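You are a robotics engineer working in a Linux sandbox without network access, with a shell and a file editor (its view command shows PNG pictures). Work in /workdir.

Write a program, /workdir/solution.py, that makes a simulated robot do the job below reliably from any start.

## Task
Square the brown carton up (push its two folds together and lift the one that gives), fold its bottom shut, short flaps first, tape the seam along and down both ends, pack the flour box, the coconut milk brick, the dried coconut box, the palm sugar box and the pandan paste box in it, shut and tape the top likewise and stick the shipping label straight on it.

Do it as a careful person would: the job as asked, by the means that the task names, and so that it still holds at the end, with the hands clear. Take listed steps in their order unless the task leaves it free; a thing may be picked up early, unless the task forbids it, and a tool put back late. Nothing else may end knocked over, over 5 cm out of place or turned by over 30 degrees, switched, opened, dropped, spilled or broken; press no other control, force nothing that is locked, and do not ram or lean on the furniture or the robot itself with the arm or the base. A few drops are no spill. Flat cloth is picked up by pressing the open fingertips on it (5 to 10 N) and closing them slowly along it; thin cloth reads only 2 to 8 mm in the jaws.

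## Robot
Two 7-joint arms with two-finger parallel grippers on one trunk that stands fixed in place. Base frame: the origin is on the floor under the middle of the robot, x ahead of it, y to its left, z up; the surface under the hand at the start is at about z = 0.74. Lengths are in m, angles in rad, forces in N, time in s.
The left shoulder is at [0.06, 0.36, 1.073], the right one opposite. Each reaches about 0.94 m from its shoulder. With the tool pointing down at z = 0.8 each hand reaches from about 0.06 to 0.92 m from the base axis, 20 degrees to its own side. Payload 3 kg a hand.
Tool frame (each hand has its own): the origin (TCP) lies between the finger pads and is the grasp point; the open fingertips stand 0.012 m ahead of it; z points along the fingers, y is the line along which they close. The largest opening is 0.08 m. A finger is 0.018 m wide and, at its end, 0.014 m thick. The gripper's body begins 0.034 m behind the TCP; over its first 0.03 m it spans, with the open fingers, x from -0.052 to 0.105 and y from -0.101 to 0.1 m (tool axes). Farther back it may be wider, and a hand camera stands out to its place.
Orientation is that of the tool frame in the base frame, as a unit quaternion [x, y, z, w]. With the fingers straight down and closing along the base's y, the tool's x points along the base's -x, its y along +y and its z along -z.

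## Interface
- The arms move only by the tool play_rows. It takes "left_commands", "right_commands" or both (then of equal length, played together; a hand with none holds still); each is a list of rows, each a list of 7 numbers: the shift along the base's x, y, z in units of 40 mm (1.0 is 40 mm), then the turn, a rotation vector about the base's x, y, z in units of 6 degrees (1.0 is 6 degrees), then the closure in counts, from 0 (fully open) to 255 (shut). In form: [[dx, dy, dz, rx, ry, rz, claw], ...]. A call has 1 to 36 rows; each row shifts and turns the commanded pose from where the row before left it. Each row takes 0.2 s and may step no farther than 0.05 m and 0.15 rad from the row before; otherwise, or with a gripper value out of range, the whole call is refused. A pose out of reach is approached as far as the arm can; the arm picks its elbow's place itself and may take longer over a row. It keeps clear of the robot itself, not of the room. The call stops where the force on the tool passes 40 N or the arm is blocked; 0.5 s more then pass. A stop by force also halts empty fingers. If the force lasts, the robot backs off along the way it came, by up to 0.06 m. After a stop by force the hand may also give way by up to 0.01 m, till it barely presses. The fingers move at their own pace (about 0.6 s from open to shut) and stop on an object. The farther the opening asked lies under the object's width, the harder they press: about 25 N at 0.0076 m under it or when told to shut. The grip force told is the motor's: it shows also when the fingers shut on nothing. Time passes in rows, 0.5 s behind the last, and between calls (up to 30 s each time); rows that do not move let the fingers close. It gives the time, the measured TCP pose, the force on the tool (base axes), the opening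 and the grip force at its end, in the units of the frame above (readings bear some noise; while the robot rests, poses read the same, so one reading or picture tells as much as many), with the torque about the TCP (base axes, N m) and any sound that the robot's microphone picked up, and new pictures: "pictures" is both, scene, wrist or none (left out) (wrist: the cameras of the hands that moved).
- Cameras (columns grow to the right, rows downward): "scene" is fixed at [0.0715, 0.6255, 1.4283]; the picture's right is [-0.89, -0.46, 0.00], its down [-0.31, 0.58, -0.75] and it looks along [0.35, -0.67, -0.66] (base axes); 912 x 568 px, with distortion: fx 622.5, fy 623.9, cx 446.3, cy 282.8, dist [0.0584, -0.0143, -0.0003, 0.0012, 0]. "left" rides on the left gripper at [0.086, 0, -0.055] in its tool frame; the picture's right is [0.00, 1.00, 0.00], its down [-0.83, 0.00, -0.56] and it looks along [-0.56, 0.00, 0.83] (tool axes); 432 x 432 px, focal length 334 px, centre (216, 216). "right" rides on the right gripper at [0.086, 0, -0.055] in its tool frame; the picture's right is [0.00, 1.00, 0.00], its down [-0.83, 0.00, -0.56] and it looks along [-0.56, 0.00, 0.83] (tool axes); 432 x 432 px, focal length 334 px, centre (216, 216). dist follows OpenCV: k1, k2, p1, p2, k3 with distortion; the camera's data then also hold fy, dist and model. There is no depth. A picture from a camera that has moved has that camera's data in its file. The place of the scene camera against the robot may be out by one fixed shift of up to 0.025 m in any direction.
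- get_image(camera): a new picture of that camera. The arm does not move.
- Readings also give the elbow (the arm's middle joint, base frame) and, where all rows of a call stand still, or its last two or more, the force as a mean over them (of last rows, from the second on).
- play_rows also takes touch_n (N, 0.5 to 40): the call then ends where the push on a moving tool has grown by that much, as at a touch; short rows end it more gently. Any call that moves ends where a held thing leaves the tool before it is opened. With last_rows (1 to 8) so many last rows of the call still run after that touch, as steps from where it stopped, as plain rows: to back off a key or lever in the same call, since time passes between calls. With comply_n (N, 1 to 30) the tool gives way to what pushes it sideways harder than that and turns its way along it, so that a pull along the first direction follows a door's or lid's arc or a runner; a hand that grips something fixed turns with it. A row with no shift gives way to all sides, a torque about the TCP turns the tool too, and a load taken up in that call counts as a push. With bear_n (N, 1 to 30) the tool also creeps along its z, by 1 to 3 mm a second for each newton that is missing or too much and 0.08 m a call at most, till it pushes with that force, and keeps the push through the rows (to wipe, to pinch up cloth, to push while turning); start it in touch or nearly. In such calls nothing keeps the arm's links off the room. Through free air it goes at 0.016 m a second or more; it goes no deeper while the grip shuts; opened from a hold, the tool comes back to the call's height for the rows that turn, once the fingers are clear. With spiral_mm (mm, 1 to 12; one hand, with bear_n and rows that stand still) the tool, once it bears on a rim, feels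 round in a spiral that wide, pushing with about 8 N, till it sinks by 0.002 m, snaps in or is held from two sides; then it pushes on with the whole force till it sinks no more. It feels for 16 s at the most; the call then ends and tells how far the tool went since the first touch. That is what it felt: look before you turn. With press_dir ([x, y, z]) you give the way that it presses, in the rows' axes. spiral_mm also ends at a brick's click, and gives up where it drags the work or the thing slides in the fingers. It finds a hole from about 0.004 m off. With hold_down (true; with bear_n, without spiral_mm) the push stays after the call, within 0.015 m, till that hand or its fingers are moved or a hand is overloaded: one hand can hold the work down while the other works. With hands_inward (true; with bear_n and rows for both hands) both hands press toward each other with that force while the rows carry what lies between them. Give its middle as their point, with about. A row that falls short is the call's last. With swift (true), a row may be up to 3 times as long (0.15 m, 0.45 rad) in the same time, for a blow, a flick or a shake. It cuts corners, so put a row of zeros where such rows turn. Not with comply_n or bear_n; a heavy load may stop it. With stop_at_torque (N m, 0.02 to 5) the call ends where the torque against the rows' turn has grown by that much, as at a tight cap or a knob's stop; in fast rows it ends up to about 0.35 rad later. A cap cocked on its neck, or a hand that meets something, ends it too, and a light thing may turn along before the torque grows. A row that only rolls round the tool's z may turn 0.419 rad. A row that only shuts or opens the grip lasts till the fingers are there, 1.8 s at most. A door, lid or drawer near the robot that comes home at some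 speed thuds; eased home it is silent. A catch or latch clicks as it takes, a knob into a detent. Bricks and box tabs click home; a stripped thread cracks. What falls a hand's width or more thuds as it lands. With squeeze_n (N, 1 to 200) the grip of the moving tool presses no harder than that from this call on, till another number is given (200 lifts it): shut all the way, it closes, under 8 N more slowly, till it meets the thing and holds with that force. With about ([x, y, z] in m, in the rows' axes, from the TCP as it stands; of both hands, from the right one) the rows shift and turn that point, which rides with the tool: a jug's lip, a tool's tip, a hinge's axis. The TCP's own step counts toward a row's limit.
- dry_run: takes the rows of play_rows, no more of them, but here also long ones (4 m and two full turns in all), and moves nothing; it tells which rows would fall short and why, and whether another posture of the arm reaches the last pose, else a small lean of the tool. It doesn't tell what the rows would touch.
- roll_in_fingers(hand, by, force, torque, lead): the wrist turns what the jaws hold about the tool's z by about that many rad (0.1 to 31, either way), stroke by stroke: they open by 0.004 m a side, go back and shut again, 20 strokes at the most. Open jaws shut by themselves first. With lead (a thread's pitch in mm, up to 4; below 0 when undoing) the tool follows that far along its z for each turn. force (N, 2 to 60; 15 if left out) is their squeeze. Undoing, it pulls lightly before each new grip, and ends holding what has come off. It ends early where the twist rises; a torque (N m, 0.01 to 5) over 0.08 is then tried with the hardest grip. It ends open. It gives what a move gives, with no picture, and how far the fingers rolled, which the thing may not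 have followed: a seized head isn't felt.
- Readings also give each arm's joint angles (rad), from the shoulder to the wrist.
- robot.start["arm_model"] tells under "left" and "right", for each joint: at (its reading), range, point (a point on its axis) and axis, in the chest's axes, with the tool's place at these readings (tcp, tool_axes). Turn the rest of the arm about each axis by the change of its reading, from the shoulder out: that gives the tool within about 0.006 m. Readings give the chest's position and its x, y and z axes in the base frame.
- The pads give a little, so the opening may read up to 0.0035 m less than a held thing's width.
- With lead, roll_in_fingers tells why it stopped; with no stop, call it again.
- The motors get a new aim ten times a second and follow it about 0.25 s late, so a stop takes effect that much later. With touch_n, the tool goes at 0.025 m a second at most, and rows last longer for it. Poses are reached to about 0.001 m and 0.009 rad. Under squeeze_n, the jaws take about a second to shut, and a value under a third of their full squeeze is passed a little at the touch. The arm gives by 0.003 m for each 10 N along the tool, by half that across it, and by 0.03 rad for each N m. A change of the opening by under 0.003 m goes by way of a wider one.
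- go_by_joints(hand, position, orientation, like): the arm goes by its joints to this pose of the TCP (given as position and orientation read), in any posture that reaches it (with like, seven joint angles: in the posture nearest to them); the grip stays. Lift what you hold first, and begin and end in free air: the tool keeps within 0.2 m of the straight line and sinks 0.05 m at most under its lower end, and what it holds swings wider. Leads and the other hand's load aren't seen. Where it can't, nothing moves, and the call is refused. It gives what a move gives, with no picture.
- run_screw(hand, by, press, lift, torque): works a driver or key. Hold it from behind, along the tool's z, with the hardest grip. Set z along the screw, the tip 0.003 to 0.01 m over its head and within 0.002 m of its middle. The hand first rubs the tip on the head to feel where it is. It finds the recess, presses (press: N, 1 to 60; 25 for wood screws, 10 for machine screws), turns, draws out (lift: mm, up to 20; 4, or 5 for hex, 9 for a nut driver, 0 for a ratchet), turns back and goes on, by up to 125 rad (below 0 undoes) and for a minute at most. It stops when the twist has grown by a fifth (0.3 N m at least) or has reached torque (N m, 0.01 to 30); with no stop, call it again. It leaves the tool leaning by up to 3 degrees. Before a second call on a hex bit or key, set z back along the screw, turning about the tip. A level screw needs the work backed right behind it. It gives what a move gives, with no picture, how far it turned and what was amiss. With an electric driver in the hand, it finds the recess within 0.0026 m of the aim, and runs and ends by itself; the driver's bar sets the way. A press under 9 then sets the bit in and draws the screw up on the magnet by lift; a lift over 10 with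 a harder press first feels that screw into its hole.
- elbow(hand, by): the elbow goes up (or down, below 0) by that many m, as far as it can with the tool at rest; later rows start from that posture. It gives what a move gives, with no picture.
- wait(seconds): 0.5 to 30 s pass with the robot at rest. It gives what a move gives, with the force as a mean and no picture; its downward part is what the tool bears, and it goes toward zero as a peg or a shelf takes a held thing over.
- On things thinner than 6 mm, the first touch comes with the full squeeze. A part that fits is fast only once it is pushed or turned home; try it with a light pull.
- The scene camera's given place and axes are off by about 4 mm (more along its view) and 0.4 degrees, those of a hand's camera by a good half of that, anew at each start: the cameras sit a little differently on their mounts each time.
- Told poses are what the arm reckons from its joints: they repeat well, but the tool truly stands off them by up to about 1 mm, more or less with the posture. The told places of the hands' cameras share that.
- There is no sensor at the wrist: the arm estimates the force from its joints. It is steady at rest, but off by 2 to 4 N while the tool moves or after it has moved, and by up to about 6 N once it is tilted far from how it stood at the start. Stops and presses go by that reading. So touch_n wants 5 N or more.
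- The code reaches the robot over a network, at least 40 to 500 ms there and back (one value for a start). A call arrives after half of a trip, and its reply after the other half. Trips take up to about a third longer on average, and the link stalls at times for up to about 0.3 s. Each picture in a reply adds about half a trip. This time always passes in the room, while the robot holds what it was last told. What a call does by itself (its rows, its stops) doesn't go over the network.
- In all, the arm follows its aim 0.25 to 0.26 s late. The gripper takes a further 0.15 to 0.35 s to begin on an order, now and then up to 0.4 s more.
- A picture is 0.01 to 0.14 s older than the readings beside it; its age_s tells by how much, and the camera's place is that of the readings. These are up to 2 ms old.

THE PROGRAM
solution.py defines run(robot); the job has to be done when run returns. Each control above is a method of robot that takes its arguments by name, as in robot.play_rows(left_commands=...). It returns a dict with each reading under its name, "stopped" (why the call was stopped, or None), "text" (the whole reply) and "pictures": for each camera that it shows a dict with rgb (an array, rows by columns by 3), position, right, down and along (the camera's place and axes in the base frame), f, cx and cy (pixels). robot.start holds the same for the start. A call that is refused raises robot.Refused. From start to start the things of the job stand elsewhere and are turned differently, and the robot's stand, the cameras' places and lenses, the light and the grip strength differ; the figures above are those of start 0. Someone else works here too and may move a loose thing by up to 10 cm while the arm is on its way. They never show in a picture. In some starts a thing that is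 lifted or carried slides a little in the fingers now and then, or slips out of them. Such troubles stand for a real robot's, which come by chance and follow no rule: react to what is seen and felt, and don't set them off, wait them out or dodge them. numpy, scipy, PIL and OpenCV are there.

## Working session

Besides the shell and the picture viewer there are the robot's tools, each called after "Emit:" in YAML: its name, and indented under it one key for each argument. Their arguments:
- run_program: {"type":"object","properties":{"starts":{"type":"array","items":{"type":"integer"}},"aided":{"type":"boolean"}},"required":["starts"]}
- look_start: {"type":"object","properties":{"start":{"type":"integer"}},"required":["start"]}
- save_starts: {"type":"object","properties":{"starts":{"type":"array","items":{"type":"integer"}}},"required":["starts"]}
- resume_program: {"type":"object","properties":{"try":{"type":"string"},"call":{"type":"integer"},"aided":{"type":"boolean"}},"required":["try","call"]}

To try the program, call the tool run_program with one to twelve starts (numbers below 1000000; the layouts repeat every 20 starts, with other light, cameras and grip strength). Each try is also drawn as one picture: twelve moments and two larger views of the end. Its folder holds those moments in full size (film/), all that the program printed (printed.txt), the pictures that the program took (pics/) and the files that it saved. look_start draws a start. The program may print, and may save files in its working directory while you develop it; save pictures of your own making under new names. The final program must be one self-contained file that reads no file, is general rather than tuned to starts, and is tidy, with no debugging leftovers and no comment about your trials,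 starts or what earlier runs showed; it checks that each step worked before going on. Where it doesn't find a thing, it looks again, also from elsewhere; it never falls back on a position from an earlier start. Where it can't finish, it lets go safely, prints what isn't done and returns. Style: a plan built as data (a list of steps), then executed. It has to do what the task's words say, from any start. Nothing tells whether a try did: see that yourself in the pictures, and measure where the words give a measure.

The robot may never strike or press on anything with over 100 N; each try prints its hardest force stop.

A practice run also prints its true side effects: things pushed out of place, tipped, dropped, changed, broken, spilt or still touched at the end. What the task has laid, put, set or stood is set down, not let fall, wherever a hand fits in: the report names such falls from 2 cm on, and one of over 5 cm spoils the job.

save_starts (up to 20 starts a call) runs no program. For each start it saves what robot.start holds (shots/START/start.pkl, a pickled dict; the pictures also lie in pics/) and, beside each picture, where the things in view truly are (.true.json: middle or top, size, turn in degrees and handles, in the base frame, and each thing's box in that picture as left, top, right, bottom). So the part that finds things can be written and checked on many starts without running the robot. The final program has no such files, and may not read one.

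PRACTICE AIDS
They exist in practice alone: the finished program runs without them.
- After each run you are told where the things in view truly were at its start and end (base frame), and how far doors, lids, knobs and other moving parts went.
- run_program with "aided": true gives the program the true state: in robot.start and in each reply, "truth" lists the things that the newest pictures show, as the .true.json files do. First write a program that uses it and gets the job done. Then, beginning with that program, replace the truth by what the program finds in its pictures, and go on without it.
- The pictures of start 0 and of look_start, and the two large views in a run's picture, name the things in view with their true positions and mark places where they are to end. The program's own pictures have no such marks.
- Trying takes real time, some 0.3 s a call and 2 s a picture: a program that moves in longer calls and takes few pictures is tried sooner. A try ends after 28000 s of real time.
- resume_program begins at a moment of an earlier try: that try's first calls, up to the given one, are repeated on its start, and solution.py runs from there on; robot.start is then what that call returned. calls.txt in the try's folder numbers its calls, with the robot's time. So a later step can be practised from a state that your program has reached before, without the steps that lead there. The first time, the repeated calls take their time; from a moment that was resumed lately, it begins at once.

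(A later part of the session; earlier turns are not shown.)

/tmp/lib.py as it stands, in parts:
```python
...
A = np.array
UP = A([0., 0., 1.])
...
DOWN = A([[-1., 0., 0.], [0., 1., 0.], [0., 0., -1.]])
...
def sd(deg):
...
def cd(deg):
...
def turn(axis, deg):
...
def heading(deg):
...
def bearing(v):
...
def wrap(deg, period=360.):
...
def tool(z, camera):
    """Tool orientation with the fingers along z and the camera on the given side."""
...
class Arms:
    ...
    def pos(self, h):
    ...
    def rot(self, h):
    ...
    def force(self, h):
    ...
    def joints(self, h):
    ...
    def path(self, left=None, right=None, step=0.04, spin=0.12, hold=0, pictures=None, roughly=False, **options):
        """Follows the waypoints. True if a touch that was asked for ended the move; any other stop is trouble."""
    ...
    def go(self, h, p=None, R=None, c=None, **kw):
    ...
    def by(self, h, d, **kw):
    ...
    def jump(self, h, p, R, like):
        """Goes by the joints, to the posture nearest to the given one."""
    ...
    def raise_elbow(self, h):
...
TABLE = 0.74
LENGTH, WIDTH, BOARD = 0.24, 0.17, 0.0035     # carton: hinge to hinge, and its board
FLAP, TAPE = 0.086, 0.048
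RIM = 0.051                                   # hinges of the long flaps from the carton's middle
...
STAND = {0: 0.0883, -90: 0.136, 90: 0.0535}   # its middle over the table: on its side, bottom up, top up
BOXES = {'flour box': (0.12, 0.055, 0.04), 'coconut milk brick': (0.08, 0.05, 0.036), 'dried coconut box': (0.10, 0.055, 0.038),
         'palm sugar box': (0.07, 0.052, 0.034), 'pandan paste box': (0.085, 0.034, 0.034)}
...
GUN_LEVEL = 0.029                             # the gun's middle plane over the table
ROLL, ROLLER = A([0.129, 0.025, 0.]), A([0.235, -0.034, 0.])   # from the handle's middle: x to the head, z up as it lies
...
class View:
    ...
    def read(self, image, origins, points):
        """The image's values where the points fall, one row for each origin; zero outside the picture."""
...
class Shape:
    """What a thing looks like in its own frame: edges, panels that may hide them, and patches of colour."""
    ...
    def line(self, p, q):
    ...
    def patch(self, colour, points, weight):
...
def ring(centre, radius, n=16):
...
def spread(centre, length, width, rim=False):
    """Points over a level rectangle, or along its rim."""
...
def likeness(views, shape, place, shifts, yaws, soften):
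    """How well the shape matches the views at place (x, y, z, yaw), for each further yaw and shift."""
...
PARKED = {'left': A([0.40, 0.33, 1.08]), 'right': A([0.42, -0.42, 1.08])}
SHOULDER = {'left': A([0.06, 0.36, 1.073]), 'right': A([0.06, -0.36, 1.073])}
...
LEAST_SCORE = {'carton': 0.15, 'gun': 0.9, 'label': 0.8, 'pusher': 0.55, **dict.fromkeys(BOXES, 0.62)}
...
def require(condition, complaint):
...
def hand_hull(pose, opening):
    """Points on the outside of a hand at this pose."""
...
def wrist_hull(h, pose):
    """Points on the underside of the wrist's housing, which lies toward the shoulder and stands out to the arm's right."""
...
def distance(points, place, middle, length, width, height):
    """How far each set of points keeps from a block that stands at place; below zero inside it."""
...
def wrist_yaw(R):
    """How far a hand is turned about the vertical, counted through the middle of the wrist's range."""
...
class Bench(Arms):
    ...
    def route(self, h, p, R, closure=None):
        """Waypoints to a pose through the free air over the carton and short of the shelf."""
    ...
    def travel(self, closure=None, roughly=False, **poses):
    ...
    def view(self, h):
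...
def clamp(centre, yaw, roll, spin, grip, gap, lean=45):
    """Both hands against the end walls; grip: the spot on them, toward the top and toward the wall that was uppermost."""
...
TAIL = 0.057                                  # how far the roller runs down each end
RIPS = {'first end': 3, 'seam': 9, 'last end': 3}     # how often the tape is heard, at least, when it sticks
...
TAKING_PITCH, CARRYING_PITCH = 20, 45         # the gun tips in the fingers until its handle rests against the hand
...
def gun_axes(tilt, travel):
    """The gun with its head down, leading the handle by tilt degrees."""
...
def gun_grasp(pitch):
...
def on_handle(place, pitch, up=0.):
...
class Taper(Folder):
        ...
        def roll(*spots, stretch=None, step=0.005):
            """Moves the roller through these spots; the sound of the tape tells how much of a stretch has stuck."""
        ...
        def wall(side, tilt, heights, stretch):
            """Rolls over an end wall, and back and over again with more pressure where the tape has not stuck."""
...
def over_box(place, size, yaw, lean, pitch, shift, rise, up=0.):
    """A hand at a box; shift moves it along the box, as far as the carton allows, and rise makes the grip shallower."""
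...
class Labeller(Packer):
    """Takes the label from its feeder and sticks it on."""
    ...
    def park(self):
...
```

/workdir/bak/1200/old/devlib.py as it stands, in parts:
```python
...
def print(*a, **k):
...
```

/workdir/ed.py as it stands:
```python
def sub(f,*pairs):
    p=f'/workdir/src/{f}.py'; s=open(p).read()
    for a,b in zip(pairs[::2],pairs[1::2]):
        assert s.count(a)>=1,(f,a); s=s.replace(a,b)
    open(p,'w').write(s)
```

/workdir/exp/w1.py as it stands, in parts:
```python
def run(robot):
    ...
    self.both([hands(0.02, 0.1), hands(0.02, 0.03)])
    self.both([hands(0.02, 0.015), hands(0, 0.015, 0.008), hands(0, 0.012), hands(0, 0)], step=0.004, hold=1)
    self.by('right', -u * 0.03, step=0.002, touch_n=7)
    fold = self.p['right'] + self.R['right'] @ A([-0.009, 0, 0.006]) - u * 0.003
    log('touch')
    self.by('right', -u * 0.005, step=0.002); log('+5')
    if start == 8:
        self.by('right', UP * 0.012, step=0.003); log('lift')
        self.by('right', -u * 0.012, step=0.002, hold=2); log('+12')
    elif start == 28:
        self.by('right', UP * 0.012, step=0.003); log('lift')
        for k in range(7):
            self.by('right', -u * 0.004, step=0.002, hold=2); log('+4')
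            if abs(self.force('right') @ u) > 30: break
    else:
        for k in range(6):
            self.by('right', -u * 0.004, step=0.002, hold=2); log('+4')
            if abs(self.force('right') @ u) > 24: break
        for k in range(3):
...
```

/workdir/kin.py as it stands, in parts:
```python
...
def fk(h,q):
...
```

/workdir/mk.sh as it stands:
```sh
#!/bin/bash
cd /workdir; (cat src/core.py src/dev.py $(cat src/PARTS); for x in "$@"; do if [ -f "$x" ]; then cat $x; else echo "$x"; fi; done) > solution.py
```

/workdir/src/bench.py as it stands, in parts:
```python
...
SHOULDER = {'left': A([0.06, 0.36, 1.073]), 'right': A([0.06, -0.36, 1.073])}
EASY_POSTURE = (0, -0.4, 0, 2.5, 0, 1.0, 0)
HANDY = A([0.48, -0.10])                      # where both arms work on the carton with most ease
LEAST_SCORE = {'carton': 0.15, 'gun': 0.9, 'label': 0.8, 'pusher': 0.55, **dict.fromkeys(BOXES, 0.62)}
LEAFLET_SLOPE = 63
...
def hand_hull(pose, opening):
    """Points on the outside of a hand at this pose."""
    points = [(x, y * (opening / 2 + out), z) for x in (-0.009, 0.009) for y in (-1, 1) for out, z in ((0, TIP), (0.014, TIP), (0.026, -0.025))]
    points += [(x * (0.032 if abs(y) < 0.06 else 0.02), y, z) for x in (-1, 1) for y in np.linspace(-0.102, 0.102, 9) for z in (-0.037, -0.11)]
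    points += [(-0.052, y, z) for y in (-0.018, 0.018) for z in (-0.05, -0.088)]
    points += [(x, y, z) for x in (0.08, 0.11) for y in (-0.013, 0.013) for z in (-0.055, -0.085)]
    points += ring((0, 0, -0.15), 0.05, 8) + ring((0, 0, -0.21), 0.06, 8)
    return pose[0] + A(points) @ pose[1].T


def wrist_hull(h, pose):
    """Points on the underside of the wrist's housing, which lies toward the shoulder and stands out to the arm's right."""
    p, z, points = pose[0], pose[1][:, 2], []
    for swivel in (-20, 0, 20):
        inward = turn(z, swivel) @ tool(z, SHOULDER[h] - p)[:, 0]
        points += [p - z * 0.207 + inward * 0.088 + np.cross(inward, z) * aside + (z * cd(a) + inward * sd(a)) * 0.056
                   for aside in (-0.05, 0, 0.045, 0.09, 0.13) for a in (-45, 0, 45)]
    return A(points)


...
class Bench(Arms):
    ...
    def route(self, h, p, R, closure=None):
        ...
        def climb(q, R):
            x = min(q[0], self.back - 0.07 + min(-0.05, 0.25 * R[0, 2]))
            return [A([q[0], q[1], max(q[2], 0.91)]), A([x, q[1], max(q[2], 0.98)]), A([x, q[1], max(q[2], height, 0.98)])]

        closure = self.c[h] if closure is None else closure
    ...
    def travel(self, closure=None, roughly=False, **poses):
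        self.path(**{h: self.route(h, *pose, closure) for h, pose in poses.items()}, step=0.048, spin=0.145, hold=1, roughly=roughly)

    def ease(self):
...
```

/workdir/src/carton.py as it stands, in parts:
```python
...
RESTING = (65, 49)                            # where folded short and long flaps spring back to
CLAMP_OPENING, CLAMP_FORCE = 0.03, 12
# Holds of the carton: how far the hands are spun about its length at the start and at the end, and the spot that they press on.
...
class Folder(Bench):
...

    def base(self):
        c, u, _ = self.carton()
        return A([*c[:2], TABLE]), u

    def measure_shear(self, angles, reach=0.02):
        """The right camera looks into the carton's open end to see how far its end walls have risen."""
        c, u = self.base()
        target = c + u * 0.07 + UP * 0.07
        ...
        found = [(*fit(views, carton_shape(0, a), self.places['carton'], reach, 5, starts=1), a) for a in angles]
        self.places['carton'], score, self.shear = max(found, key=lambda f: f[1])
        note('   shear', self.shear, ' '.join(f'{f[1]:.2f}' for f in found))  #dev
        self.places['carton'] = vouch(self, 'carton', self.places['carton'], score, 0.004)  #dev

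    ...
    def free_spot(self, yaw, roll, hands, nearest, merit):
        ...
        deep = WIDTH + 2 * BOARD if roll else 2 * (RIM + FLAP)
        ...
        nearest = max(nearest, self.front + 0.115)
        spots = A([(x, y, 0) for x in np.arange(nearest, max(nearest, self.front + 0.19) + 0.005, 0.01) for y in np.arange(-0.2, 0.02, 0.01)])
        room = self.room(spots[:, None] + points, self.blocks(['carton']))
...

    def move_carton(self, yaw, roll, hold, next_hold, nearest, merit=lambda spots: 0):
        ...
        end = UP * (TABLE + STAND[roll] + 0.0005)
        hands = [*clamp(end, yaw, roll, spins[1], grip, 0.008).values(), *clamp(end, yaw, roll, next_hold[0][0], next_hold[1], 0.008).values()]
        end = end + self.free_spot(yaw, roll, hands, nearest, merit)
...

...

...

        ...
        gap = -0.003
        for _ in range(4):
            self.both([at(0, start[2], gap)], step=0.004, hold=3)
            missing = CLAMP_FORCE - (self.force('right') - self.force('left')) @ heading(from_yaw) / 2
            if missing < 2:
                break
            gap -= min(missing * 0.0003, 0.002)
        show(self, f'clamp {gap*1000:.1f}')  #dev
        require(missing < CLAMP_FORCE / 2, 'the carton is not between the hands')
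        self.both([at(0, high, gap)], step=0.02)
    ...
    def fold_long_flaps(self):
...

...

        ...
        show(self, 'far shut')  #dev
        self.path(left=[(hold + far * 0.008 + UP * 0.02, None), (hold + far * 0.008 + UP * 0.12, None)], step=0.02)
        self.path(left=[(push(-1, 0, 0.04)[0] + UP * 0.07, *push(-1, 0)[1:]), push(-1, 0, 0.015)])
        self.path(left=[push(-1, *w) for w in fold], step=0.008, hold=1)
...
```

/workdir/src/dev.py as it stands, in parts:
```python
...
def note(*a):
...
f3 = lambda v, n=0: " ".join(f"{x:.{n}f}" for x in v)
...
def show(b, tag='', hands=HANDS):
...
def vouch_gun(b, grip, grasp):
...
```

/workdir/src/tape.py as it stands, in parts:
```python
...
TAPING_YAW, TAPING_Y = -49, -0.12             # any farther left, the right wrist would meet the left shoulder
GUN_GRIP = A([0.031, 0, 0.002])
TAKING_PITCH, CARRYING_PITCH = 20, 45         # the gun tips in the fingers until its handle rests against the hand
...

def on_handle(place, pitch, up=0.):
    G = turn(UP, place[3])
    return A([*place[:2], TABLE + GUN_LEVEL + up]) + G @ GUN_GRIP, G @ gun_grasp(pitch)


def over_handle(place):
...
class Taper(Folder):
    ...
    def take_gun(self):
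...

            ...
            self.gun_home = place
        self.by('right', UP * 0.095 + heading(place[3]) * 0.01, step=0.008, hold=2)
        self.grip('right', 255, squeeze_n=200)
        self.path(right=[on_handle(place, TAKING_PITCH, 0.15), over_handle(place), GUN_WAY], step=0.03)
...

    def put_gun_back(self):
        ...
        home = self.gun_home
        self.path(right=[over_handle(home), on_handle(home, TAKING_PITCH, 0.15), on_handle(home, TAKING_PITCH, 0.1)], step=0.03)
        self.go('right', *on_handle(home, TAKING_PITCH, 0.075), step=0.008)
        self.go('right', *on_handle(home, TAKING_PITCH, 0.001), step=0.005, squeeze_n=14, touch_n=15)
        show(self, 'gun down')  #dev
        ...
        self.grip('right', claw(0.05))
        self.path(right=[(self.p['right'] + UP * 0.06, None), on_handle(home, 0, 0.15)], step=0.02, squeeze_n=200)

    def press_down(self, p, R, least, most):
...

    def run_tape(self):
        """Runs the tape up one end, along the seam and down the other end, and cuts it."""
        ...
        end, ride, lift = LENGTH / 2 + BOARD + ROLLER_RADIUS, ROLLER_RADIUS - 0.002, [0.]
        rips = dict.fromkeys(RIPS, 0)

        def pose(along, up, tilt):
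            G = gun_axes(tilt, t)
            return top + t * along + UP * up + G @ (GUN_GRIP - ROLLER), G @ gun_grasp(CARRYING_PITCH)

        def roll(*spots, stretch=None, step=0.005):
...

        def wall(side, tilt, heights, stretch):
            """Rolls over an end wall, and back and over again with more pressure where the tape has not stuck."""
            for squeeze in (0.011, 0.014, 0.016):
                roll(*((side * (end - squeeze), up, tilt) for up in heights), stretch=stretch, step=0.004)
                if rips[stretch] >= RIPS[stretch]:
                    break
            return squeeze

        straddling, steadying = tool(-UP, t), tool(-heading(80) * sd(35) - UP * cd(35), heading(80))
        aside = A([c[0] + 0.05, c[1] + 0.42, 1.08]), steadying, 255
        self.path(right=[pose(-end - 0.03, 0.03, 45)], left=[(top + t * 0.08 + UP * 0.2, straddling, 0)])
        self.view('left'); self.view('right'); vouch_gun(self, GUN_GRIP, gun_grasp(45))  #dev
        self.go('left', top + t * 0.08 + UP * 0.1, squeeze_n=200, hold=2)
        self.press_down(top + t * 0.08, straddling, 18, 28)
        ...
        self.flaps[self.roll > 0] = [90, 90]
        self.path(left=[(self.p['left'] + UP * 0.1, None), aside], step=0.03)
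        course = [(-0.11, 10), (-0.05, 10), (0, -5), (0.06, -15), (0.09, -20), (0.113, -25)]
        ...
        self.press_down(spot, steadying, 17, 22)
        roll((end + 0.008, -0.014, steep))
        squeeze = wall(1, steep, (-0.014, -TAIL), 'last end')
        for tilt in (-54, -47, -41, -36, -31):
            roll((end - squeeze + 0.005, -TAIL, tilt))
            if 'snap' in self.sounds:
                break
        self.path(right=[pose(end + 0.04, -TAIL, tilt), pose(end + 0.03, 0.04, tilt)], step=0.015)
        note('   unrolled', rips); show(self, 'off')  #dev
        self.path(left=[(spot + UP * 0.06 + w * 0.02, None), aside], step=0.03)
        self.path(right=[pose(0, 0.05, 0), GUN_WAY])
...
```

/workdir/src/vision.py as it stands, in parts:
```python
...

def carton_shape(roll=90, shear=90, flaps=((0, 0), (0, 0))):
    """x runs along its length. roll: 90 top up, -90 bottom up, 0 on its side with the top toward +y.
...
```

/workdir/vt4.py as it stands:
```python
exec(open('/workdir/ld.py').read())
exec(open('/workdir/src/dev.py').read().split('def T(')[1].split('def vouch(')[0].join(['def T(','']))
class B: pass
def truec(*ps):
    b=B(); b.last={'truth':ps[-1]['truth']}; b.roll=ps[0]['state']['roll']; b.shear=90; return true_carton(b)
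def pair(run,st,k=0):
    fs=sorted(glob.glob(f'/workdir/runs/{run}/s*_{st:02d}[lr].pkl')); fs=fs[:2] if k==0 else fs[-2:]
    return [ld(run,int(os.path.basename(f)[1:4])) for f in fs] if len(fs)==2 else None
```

View /workdir/pics/m.png

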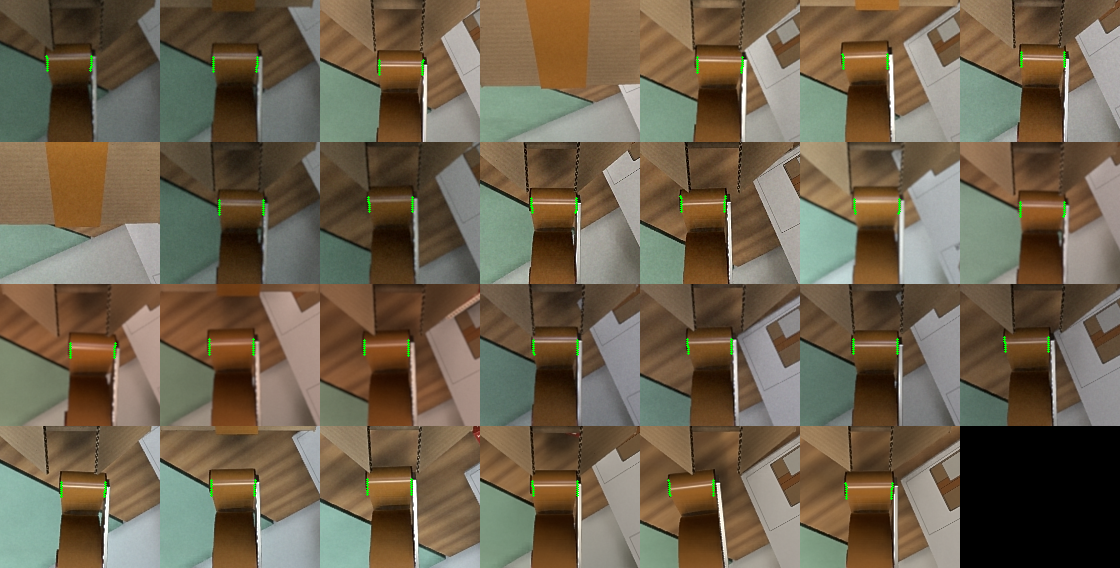

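```bash
cd /workdir && cp -r src bak/1300 && python3 - <<'EOF'
from ed import sub
sub('vision', '''def carton_shape(''', '''def roller_shape():
    """The tape on the gun's roller, seen from above; y runs along the roller."""
    shape = Shape(0.003)
    for y in (-TAPE / 2, TAPE / 2):
        shape.line([-0.012, y, 0.004], [0.012, y, 0.008])
    shape.patch('orange', spread(UP * 0.008, 0.016, TAPE - 0.008), 0.6)
    shape.patch('orange', [[x, y, 0.008] for x in (-0.008, 0, 0.008) for y in (-0.033, -0.029, 0.029, 0.033)], -0.4)
    return shape


def carton_shape(''')

sub('bench', '''    points += ring((0, 0, -0.15), 0.05, 8) + ring((0, 0, -0.21), 0.06, 8)
''', '''    points += [(x, y, -0.155) for x in (-0.028, 0.028) for y in (0.075, 0.105)]
    points += ring((0, 0, -0.15), 0.05, 8) + ring((0, 0, -0.21), 0.06, 8)
''', '''    for swivel in (-20, 0, 20):
        inward = turn(z, swivel) @ tool(z, SHOULDER[h] - p)[:, 0]
        points += [p - z * 0.207 + inward * 0.088 + np.cross(inward, z) * aside + (z * cd(a) + inward * sd(a)) * 0.056
                   for aside in (-0.05, 0, 0.045, 0.09, 0.13) for a in (-45, 0, 45)]
    return A(points)
''', '''    for swivel in (-30, 0, 30):
        inward = turn(z, swivel) @ tool(z, SHOULDER[h] - p)[:, 0]
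        points += [p - z * WRIST + inward * 0.088 + np.cross(inward, z) * aside + (z * cd(a) + inward * sd(a)) * 0.07
                   for aside in (-0.05, 0, 0.045, 0.09, 0.13) for a in (-45, 0, 30, 60, 90)]
    return A(points)


def unfolded(h, p, R):
    """The pose, moved outward where the arm cannot fold as tightly as it would take."""
    wrist = p - R[:, 2] * WRIST - SHOULDER[h]
    needed = math.sqrt(max(TIGHTEST ** 2 - wrist[2] ** 2, 0))
    return p + A([*wrist[:2], 0]) * max(0, needed / np.linalg.norm(wrist[:2]) - 1), R
''', '''EASY_POSTURE =''', '''WRIST = 0.207                                 # the wrist behind the TCP
TIGHTEST, WIDEST = 0.31, 0.76                 # how near to its shoulder and how far from it a wrist gets with ease
EASY_POSTURE =''',
'''            return [A([q[0], q[1], max(q[2], 0.91)]), A([x, q[1], max(q[2], 0.98)]), A([x, q[1], max(q[2], height, 0.98)])]
''', '''            steps = (q[0], q[1], max(q[2], 0.91)), (x, q[1], max(q[2], 0.98)), (x, q[1], max(q[2], height, 0.98))
            return [unfolded(h, A(step), R)[0] for step in steps]
''', '''        self.path(**{h: self.route(h, *pose, closure) for h, pose in poses.items()}, step=0.048, spin=0.145, hold=1, roughly=roughly)
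''', '''        step, spin = (0.03, 0.1) if self.held else (0.048, 0.145)
        self.path(**{h: self.route(h, *pose, closure) for h, pose in poses.items()}, step=step, spin=spin, hold=1, roughly=roughly)
''')

sub('carton', '''        self.by('right', -u * 0.012, step=0.002, hold=2)
        show(self, 'given')  #dev
''', '''        for _ in range(4):
            missing = FOLD_FORCE + 5 * self.troubled - self.inward_force(u)
            if missing < 2:
                break
            self.by('right', -u * min(missing * 0.0008, 0.012), step=0.002, hold=2)
        show(self, 'given')  #dev
        require(missing < FOLD_FORCE / 3, 'the folds are not between the hands')
''', '''CLAMP_OPENING, CLAMP_FORCE = 0.03, 12''', '''FOLD_FORCE = 27                               # on the flat carton's folds, to make one of them give
CLAMP_OPENING, CLAMP_FORCE = 0.03, 12''',
'''    def base(self):''', '''    def inward_force(self, u):
        return (self.force('right') - self.force('left')) @ u / 2

    def base(self):''',
'''            missing = CLAMP_FORCE - (self.force('right') - self.force('left')) @ heading(from_yaw) / 2
''', '''            missing = CLAMP_FORCE - self.inward_force(heading(from_yaw))
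''', '''spins[1], grip, 0.008).values(), *clamp(end, yaw, roll, next_hold[0][0], next_hold[1], 0.008).values()]''',
'''spins[1], grip, 0.014).values(), *clamp(end, yaw, roll, next_hold[0][0], next_hold[1], 0.014).values()]''',
'''np.arange(-0.2, 0.02, 0.01)''', '''np.arange(-0.2, 0.06, 0.01)''',
'''        self.path(left=[(hold + far * 0.008 + UP * 0.02, None), (hold + far * 0.008 + UP * 0.12, None)], step=0.02)
''', '''        self.path(left=[(hold + far * 0.008 + UP * up - u * aside, None) for up, aside in ((0.02, 0), (0.06, 0), (0.11, 0.035))], step=0.02, roughly=True)
''', '''        self.places['carton'], score, self.shear = max(found, key=lambda f: f[1])
''', '''        self.places['carton'], score, self.shear = max(found, key=lambda f: f[1] + 0.03 * (f[2] == 90))
''')

sub('tape', '''def on_handle(place, pitch, up=0.):
    G = turn(UP, place[3])
    return A([*place[:2], TABLE + GUN_LEVEL + up]) + G @ GUN_GRIP, G @ gun_grasp(pitch)
''', '''def on_handle(place, pitch, up=0.):
    G = turn(UP, place[3])
    pose = A([*place[:2], TABLE + GUN_LEVEL + up]) + G @ GUN_GRIP, G @ gun_grasp(pitch)
    return unfolded('right', *pose) if up else pose
''', '''        self.by('right', UP * 0.095 + heading(place[3]) * 0.01, step=0.008, hold=2)
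''', '''        self.go('right', *on_handle(place + [*heading(place[3]) * 0.01, 0], TAKING_PITCH, 0.095), step=0.008, hold=2, roughly=True)
''', '''on_handle(home, TAKING_PITCH, 0.1)], step=0.03)
        self.go('right', *on_handle(home, TAKING_PITCH, 0.075), step=0.008)
''', '''on_handle(home, TAKING_PITCH, 0.1)], step=0.03, roughly=True)
        self.go('right', *on_handle(home, TAKING_PITCH, 0.075), step=0.008, roughly=True)
''', '''        self.path(right=[(self.p['right'] + UP * 0.06, None), on_handle(home, 0, 0.15)], step=0.02, squeeze_n=200)
''', '''        self.path(right=[unfolded('right', self.p['right'] + UP * 0.06, self.R['right']), on_handle(home, 0, 0.15)], step=0.02, squeeze_n=200, roughly=True)
''', '''        rips = dict.fromkeys(RIPS, 0)

        def pose(along, up, tilt):
            G = gun_axes(tilt, t)
            return top + t * along + UP * up + G @ (GUN_GRIP - ROLLER), G @ gun_grasp(CARRYING_PITCH)
''', '''        rips, pitch = dict.fromkeys(RIPS, 0), CARRYING_PITCH

        def pose(along, up, tilt, aside=0.):
            G = gun_axes(tilt, t)
            return top + t * along + UP * up + w * aside + G @ (GUN_GRIP - ROLLER), G @ gun_grasp(pitch)
''', '''        def wall(side, tilt, heights, stretch):
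            """Rolls over an end wall, and back and over again with more pressure where the tape has not stuck."""
            for squeeze in (0.011, 0.014, 0.016):
                roll(*((side * (end - squeeze), up, tilt) for up in heights), stretch=stretch, step=0.004)
                if rips[stretch] >= RIPS[stretch]:
                    break
            return squeeze
''', '''        def wall(side, tilt, heights, stretch, aside=0.):
            """Rolls over an end wall, and over it again, harder and then to either side, where the tape has not stuck."""
            for squeeze, shift in ((0.011, 0), (0.014, 0), (0.014, -0.009), (0.015, 0.009)):
                afresh = [(side * end, heights[1], tilt, aside), (side * end, heights[0], tilt, aside + shift)] if shift else []
                roll(*afresh, *((side * (end - squeeze), up, tilt, aside + shift) for up in heights), stretch=stretch, step=0.004)
                if rips[stretch] >= RIPS[stretch]:
                    break
            return squeeze, aside + shift
''', '''        self.view('left'); self.view('right'); vouch_gun(self, GUN_GRIP, gun_grasp(45))  #dev
''', '''        pitch += math.degrees(self.roller_offset(w) / (ROLLER - GUN_GRIP)[0])
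''', '''        aside = A([c[0] + 0.05, c[1] + 0.42, 1.08]), steadying, 255''', '''        away = A([c[0] + 0.05, c[1] + 0.42, 1.08]), steadying, 255''',
'''(self.p['left'] + UP * 0.1, None), aside]''', '''(self.p['left'] + UP * 0.1, None), away]''',
'''(spot + UP * 0.06 + w * 0.02, None), aside]''', '''(spot + UP * 0.06 + w * 0.02, None), away]''',
'''        roll((end + 0.008, -0.014, steep))
        squeeze = wall(1, steep, (-0.014, -TAIL), 'last end')
        for tilt in (-54, -47, -41, -36, -31):
            roll((end - squeeze + 0.005, -TAIL, tilt))
            if 'snap' in self.sounds:
                break
        self.path(right=[pose(end + 0.04, -TAIL, tilt), pose(end + 0.03, 0.04, tilt)], step=0.015)
''', '''        drift = 0 if self.packed else EMPTY_DRIFT
        roll((end + 0.008, -0.014, steep, drift))
        squeeze, drift = wall(1, steep, (-0.014, -TAIL), 'last end', drift)
        for tilt in (-54, -47, -41, -36, -31):
            roll((end - squeeze + 0.005, -TAIL, tilt, drift))
            if 'snap' in self.sounds:
                break
        self.path(right=[pose(end + 0.04, -TAIL, tilt), pose(end + 0.03, 0.04, tilt)], step=0.015, roughly=True)
''', '''    def run_tape(self):''', '''    def roller_offset(self, w):
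        """How far along w the left camera sees the roller from where it would be if the gun lay as usual in the fingers."""
        roller = self.pos('right') + self.rot('right') @ gun_grasp(CARRYING_PITCH).T @ (ROLLER - GUN_GRIP)
        offsets = np.arange(-0.04, 0.04, 0.001)
        scores = likeness([self.view('left')], roller_shape(), A([*roller, bearing(w) - 90]), np.outer(offsets, w), [0], 1)[0]
        vouch_gun(self, GUN_GRIP, gun_grasp(45)); note('   roller', round(offsets[scores.argmax()] * 1000), round(scores.max(), 2))  #dev
        require(scores.max() > LEAST_SCORE['roller'], 'the roller is not to be seen')
        return offsets[scores.argmax()]

    def run_tape(self):''', '''GUN_GRIP = A''', '''EMPTY_DRIFT = -0.004                          # the empty carton swings this far aside as the roller presses on its last end
GUN_GRIP = A''',
'''left=[(top + t * 0.08 + UP * 0.2, straddling, 0)])''', '''left=[(top + t * 0.08 + UP * 0.2, straddling, 0)], hold=2)''')
sub('bench', ''''pusher': 0.55,''', ''''pusher': 0.55, 'roller': 0.35,''')
EOF
python3 - <<'EOF'
exec(open('/workdir/vt4.py').read())
for name,tcp,way,car in (('15',(668,-137,793),(92,6,8),(419,-103,-90)),('5',(737,-172,802),(72,12,1),(466,-113,-90))):
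    p,R=over_box(A([0,0,TABLE,0]),BOXES['palm sugar box'],*way,0,0); p=A(tcp)/1000
    blk=(A([car[0]/1000,car[1]/1000,TABLE,car[2]]),(0,0),LENGTH+2*BOARD,WIDTH+2*BOARD,STAND[90]+RIM+BOARD+FLAP)
    print(name, distance(wrist_hull('right',(p,R)),*blk), distance(hand_hull((p,R),.065),*blk))
EOF
```

```text
15 0.004234999739913536 0.03879091279384379
5 0.006212389600296964 0.04626503462535532
```

```bash
cd /workdir && cat > exp/w2.py <<'EOF'
def run(robot):
    b = Labeller(robot)
    b.places['carton'] = A([.42, -.1, TABLE, -90]); b.roll = 90; b.shear = 90; b.front, b.back = .40, .835
    for tcp, way in (((668,-137,793),(92,6,8)), ((737,-172,802),(72,12,1))):
        b.park(); b.jump('right', PARKED['right'], DOWN, EASY_POSTURE)
        p = A(tcp) / 1000 + UP * .03; R = over_box(A([0,0,TABLE,0]), BOXES['palm sugar box'], *way, 0, 0)[1]
        R0 = turn(UP, np.clip(wrap(way[0], 180), -70, 70)) @ DOWN
        b.travel(0, True, right=(A([*p[:2], .91]) + R0[:, 0] * .02, R0))
        b.path(right=[(None, turn(UP, (wrist_yaw(R0) + wrist_yaw(R)) / 2) @ DOWN), (A([*p[:2], .91]), R), (p + UP * .03, R)], step=.03, roughly=True)
        note(f3(b.joints('right'), 3), '|', f3(b.last['right_elbow'], 3))
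        b.raise_elbow('right')
        note(f3(b.joints('right'), 3), '|', f3(b.last['right_elbow'], 3))
        b.go('right', p, R, step=.005, touch_n=8)
        note(f3(b.joints('right'), 3), '|', f3(b.last['right_elbow'], 3))
EOF
./mk.sh "LIMIT[:]=[100,300]" exp/w2.py
```

```text
(no output)
```

Emit:
run_program:
  starts: [18]

```text
start 18: the program ran to its end; ended at 32 s after 12 calls; force stops 0; side effects: none; picture: runs/070_start18/film.png
truly, at the start (base frame, m): brown carton middle [0.531, -0.1, 0.742], turned -88.0 degrees; flour box middle [0.605, 0.11, 0.76], turned -105.0 degrees; brown carton inside top [0.486, -0.101, 0.828], turned -88.0 degrees; coconut milk brick middle [0.468, 0.105, 0.758], turned 115.0 degrees; dried coconut box middle [0.778, -0.045, 0.759], turned -89.0 degrees; palm sugar box middle [0.747, -0.16, 0.757], turned -101.0 degrees; pandan paste box middle [0.518, 0.242, 0.757], turned 15.0 degrees; shipping label middle [0.742, 0.184, 0.815], turned -97.0 degrees; brown carton back wall middle [0.536, -0.269, 0.752], turned to 178.0 degrees (shut 90.0, open 0.0); wooden pusher middle [0.603, 0.325, 0.781], turned -90.0 degrees; brown carton right wall middle [0.538, -0.305, 0.745], turned to 2.0 degrees (shut 90.0, open 0.0); brown carton back bottom flap middle [0.443, -0.272, 0.752], turned to 0.0 degrees (shut 90.0, open 0.0); brown carton back top flap middle [0.63, -0.266, 0.752], turned to 0.0 degrees (shut 90.0, open 0.0); brown carton right bottom flap middle [0.448, -0.307, 0.745], turned to -0.0 degrees (shut 90.0, open 0.0); brown carton right top flap middle [0.628, -0.302, 0.745], turned to -0.0 degrees (shut 90.0, open 0.0); crank handle middle [0.49, 0.376, 0.753], turned 0.0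 degrees
truly, at the end (base frame, m): brown carton middle [0.531, -0.1, 0.742], turned -88.0 degrees; flour box middle [0.605, 0.11, 0.76], turned -105.0 degrees; brown carton inside top [0.486, -0.101, 0.828], turned -88.0 degrees; coconut milk brick middle [0.468, 0.105, 0.758], turned 115.0 degrees; dried coconut box middle [0.778, -0.045, 0.759], turned -89.0 degrees; palm sugar box middle [0.747, -0.16, 0.757], turned -101.0 degrees; pandan paste box middle [0.518, 0.242, 0.757], turned 15.0 degrees; shipping label middle [0.742, 0.184, 0.815], turned -97.0 degrees; brown carton front top flap middle [0.625, -0.097, 0.742], turned to 0.0 degrees (shut 90.0, open 0.0); brown carton back top flap middle [0.63, -0.266, 0.752], turned to 0.0 degrees (shut 90.0, open 0.0); brown carton left top flap middle [0.62, -0.062, 0.749], turned to 0.0 degrees (shut 90.0, open 0.0); carton leaflet middle [0.932, -0.185, 0.873], turned -90.0 degrees; brown carton right top flap middle [0.628, -0.302, 0.745], turned to -0.0 degrees (shut 90.0, open 0.0); brown carton back wall middle [0.536, -0.269, 0.752], turned to 178.0 degrees (shut 90.0, open 0.0); brown carton left wall middle [0.53, -0.065, 0.749], turned to 2.0 degrees (shut 90.0, open 0.0); brown carton right wall middle [0.538, -0.305, 0.745], turned to 2.0 degrees (shut 90.0, open 0.0)
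truly, parts that move: brown carton back wall turns from 90 (shut) to 0 (open) degrees: 178 at the start, 178 to 178 on the way, 178 at the end; brown carton right wall turns from 90 (shut) to 0 (open) degrees: 2 at the start, 2 to 2 on the way, 2 at the end; brown carton back bottom flap turns from 90 (shut) to 0 (open) degrees: 0 at the start, 0 to 0 on the way, 0 at the end; brown carton back top flap turns from 90 (shut) to 0 (open) degrees: 0 at the start, 0 to 0 on the way, 0 at the end; brown carton right bottom flap turns from 90 (shut) to 0 (open) degrees: -0 at the start, -0 to -0 on the way, -0 at the end; brown carton right top flap turns from 90 (shut) to 0 (open) degrees: -0 at the start, -0 to -0 on the way, -0 at the end; brown carton front top flap turns from 90 (shut) to 0 (open) degrees: 0 at the start, 0 to 0 on the way, 0 at the end; brown carton left top flap turns from 90 (shut) to 0 (open) degrees: 0 at the start, 0 to 0 on the way, 0 at the end
```

```bash
cd /workdir && d=$(ls -d runs/070*); cat $d/log.txt | cut -c1-200; python3 - <<EOF
from kin import *
for l in open('$d/log.txt'):
    if '|' in l and 'ST' not in l:
        q=A(l.split('|')[0].split(),float); p,R,P,X=fk('right',q); print(np.round(p,3),'j5',np.round(P[4],3),'j6',np.round(P[5],3),np.round(X[5],2),'j7',np.round(P[6],3),'fore',np.round(X[4],2))
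EOF
```

```text
-0.178 0.686 0.618 1.827 -0.777 0.826 -0.714 | 0.317 -0.358 1.275
0.150 0.588 0.243 1.855 -0.469 0.712 -0.887 | 0.296 -0.304 1.292
0.164 0.646 0.223 1.845 -0.499 0.667 -0.860 | 0.308 -0.300 1.277
0.253 0.658 0.037 1.716 -0.264 0.625 -0.777 | 0.310 -0.292 1.273
0.253 0.658 0.037 1.716 -0.264 0.625 -0.777 | 0.310 -0.292 1.272
0.258 0.717 0.030 1.703 -0.276 0.579 -0.763 | 0.320 -0.289 1.257
[ 0.668 -0.137  0.852] j5 [ 0.59  -0.176  1.059] j6 [ 0.59  -0.176  1.059] [-0.76  0.62 -0.17] j7 [ 0.657 -0.123  0.95 ] fore [ 0.54  0.47 -0.7 ]
[ 0.668 -0.137  0.852] j5 [ 0.579 -0.166  1.057] j6 [ 0.579 -0.166  1.057] [-0.64  0.75 -0.17] j7 [ 0.658 -0.124  0.951] fore [ 0.58  0.32 -0.75]
[ 0.668 -0.137  0.822] j5 [ 0.58  -0.167  1.027] j6 [ 0.58  -0.167  1.027] [-0.66  0.73 -0.17] j7 [ 0.657 -0.123  0.921] fore [ 0.54  0.31 -0.78]
[ 0.737 -0.172  0.862] j5 [ 0.621 -0.197  1.054] j6 [ 0.621 -0.197  1.054] [-0.45  0.88 -0.16] j7 [ 0.718 -0.164  0.96 ] fore [ 0.66  0.21 -0.72]
[ 0.737 -0.172  0.862] j5 [ 0.621 -0.197  1.054] j6 [ 0.621 -0.197  1.054] [-0.45  0.88 -0.16] j7 [ 0.718 -0.164  0.96 ] fore [ 0.66  0.21 -0.72]
[ 0.737 -0.171  0.832] j5 [ 0.622 -0.197  1.023] j6 [ 0.622 -0.197  1.023] [-0.46  0.87 -0.16] j7 [ 0.719 -0.163  0.93 ] fore [ 0.63  0.2  -0.75]
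```

```bash
cd /workdir && python3 -c "
import cv2,numpy as np
a=[cv2.imread(f) for f in ('runs/068_start10/film/01_22s.png','runs/068_start10/film/00_0s.png','runs/068_start10/film/05_166s.png')]
import glob
a.append(cv2.imread(sorted(glob.glob('runs/070_start18/film/*'))[-1]))
cv2.imwrite('pics/m.png',np.vstack([np.hstack(a[:2]),np.hstack(a[2:])]))"
```

```text
(no output)
```

View /workdir/pics/m.png

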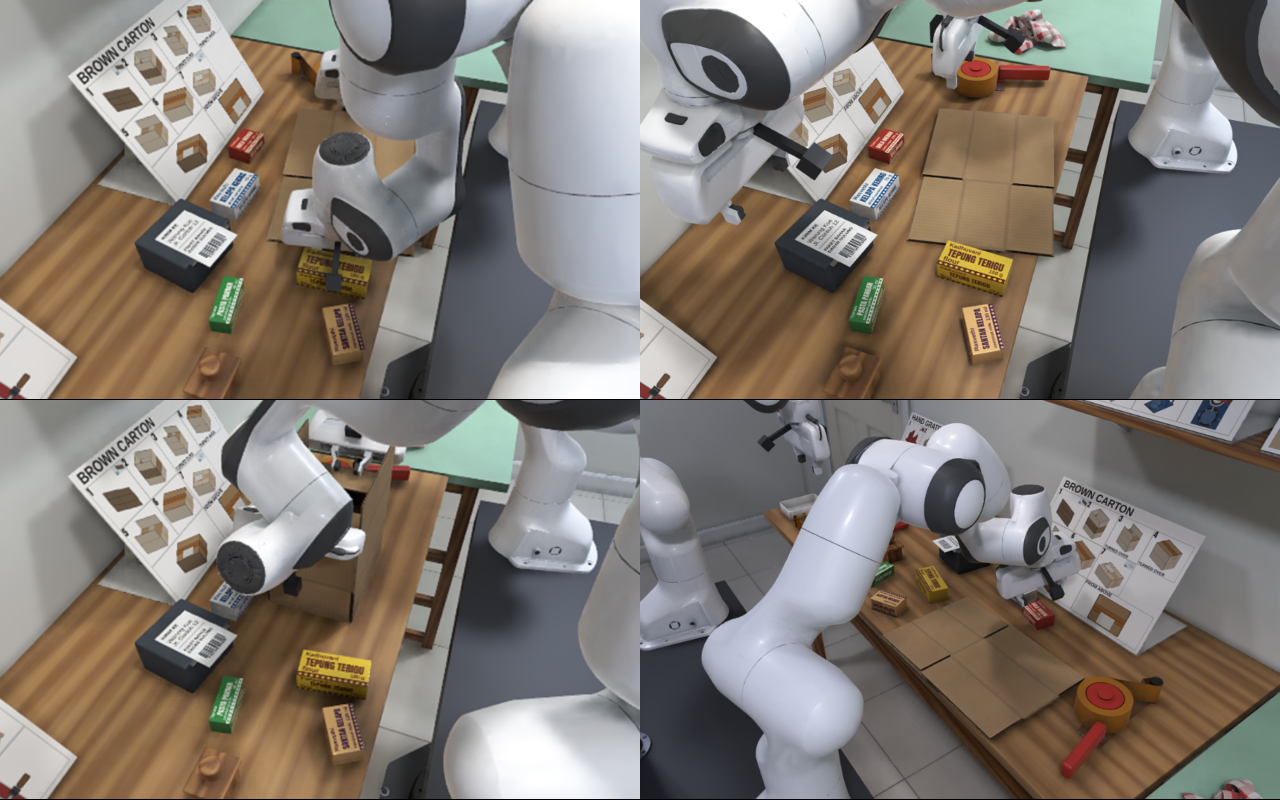

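```bash
cd /workdir; wc -l src/*.py; cat mk.sh; ls
```

```text
  232 src/bench.py
  269 src/carton.py
   15 src/consts.py
  203 src/core.py
   94 src/dev.py
  117 src/label.py
  155 src/pack.py
   52 src/plan.py
  207 src/tape.py
  265 src/vision.py
 1609 total
#!/bin/bash
cd /workdir; (cat src/core.py src/dev.py $(cat src/PARTS); for x in "$@"; do if [ -f "$x" ]; then cat $x; else echo "$x"; fi; done) > solution.py
__pycache__
bak
bk.py
ce
ed.py
exp
geo.py
kin.py
layouts.pk
ld.py
lg
lg2
lg3
lg4
lg5
lgs
mk.sh
mk20
mksum.py
mock.py
mont.py
pics
pm.py
reach.py
rooms.py
runs
shots
solution.py
src
st.py
start0
tb
tools.py
vt.py
vt1.py
vt2.py
vt3.py
vt4.py
```

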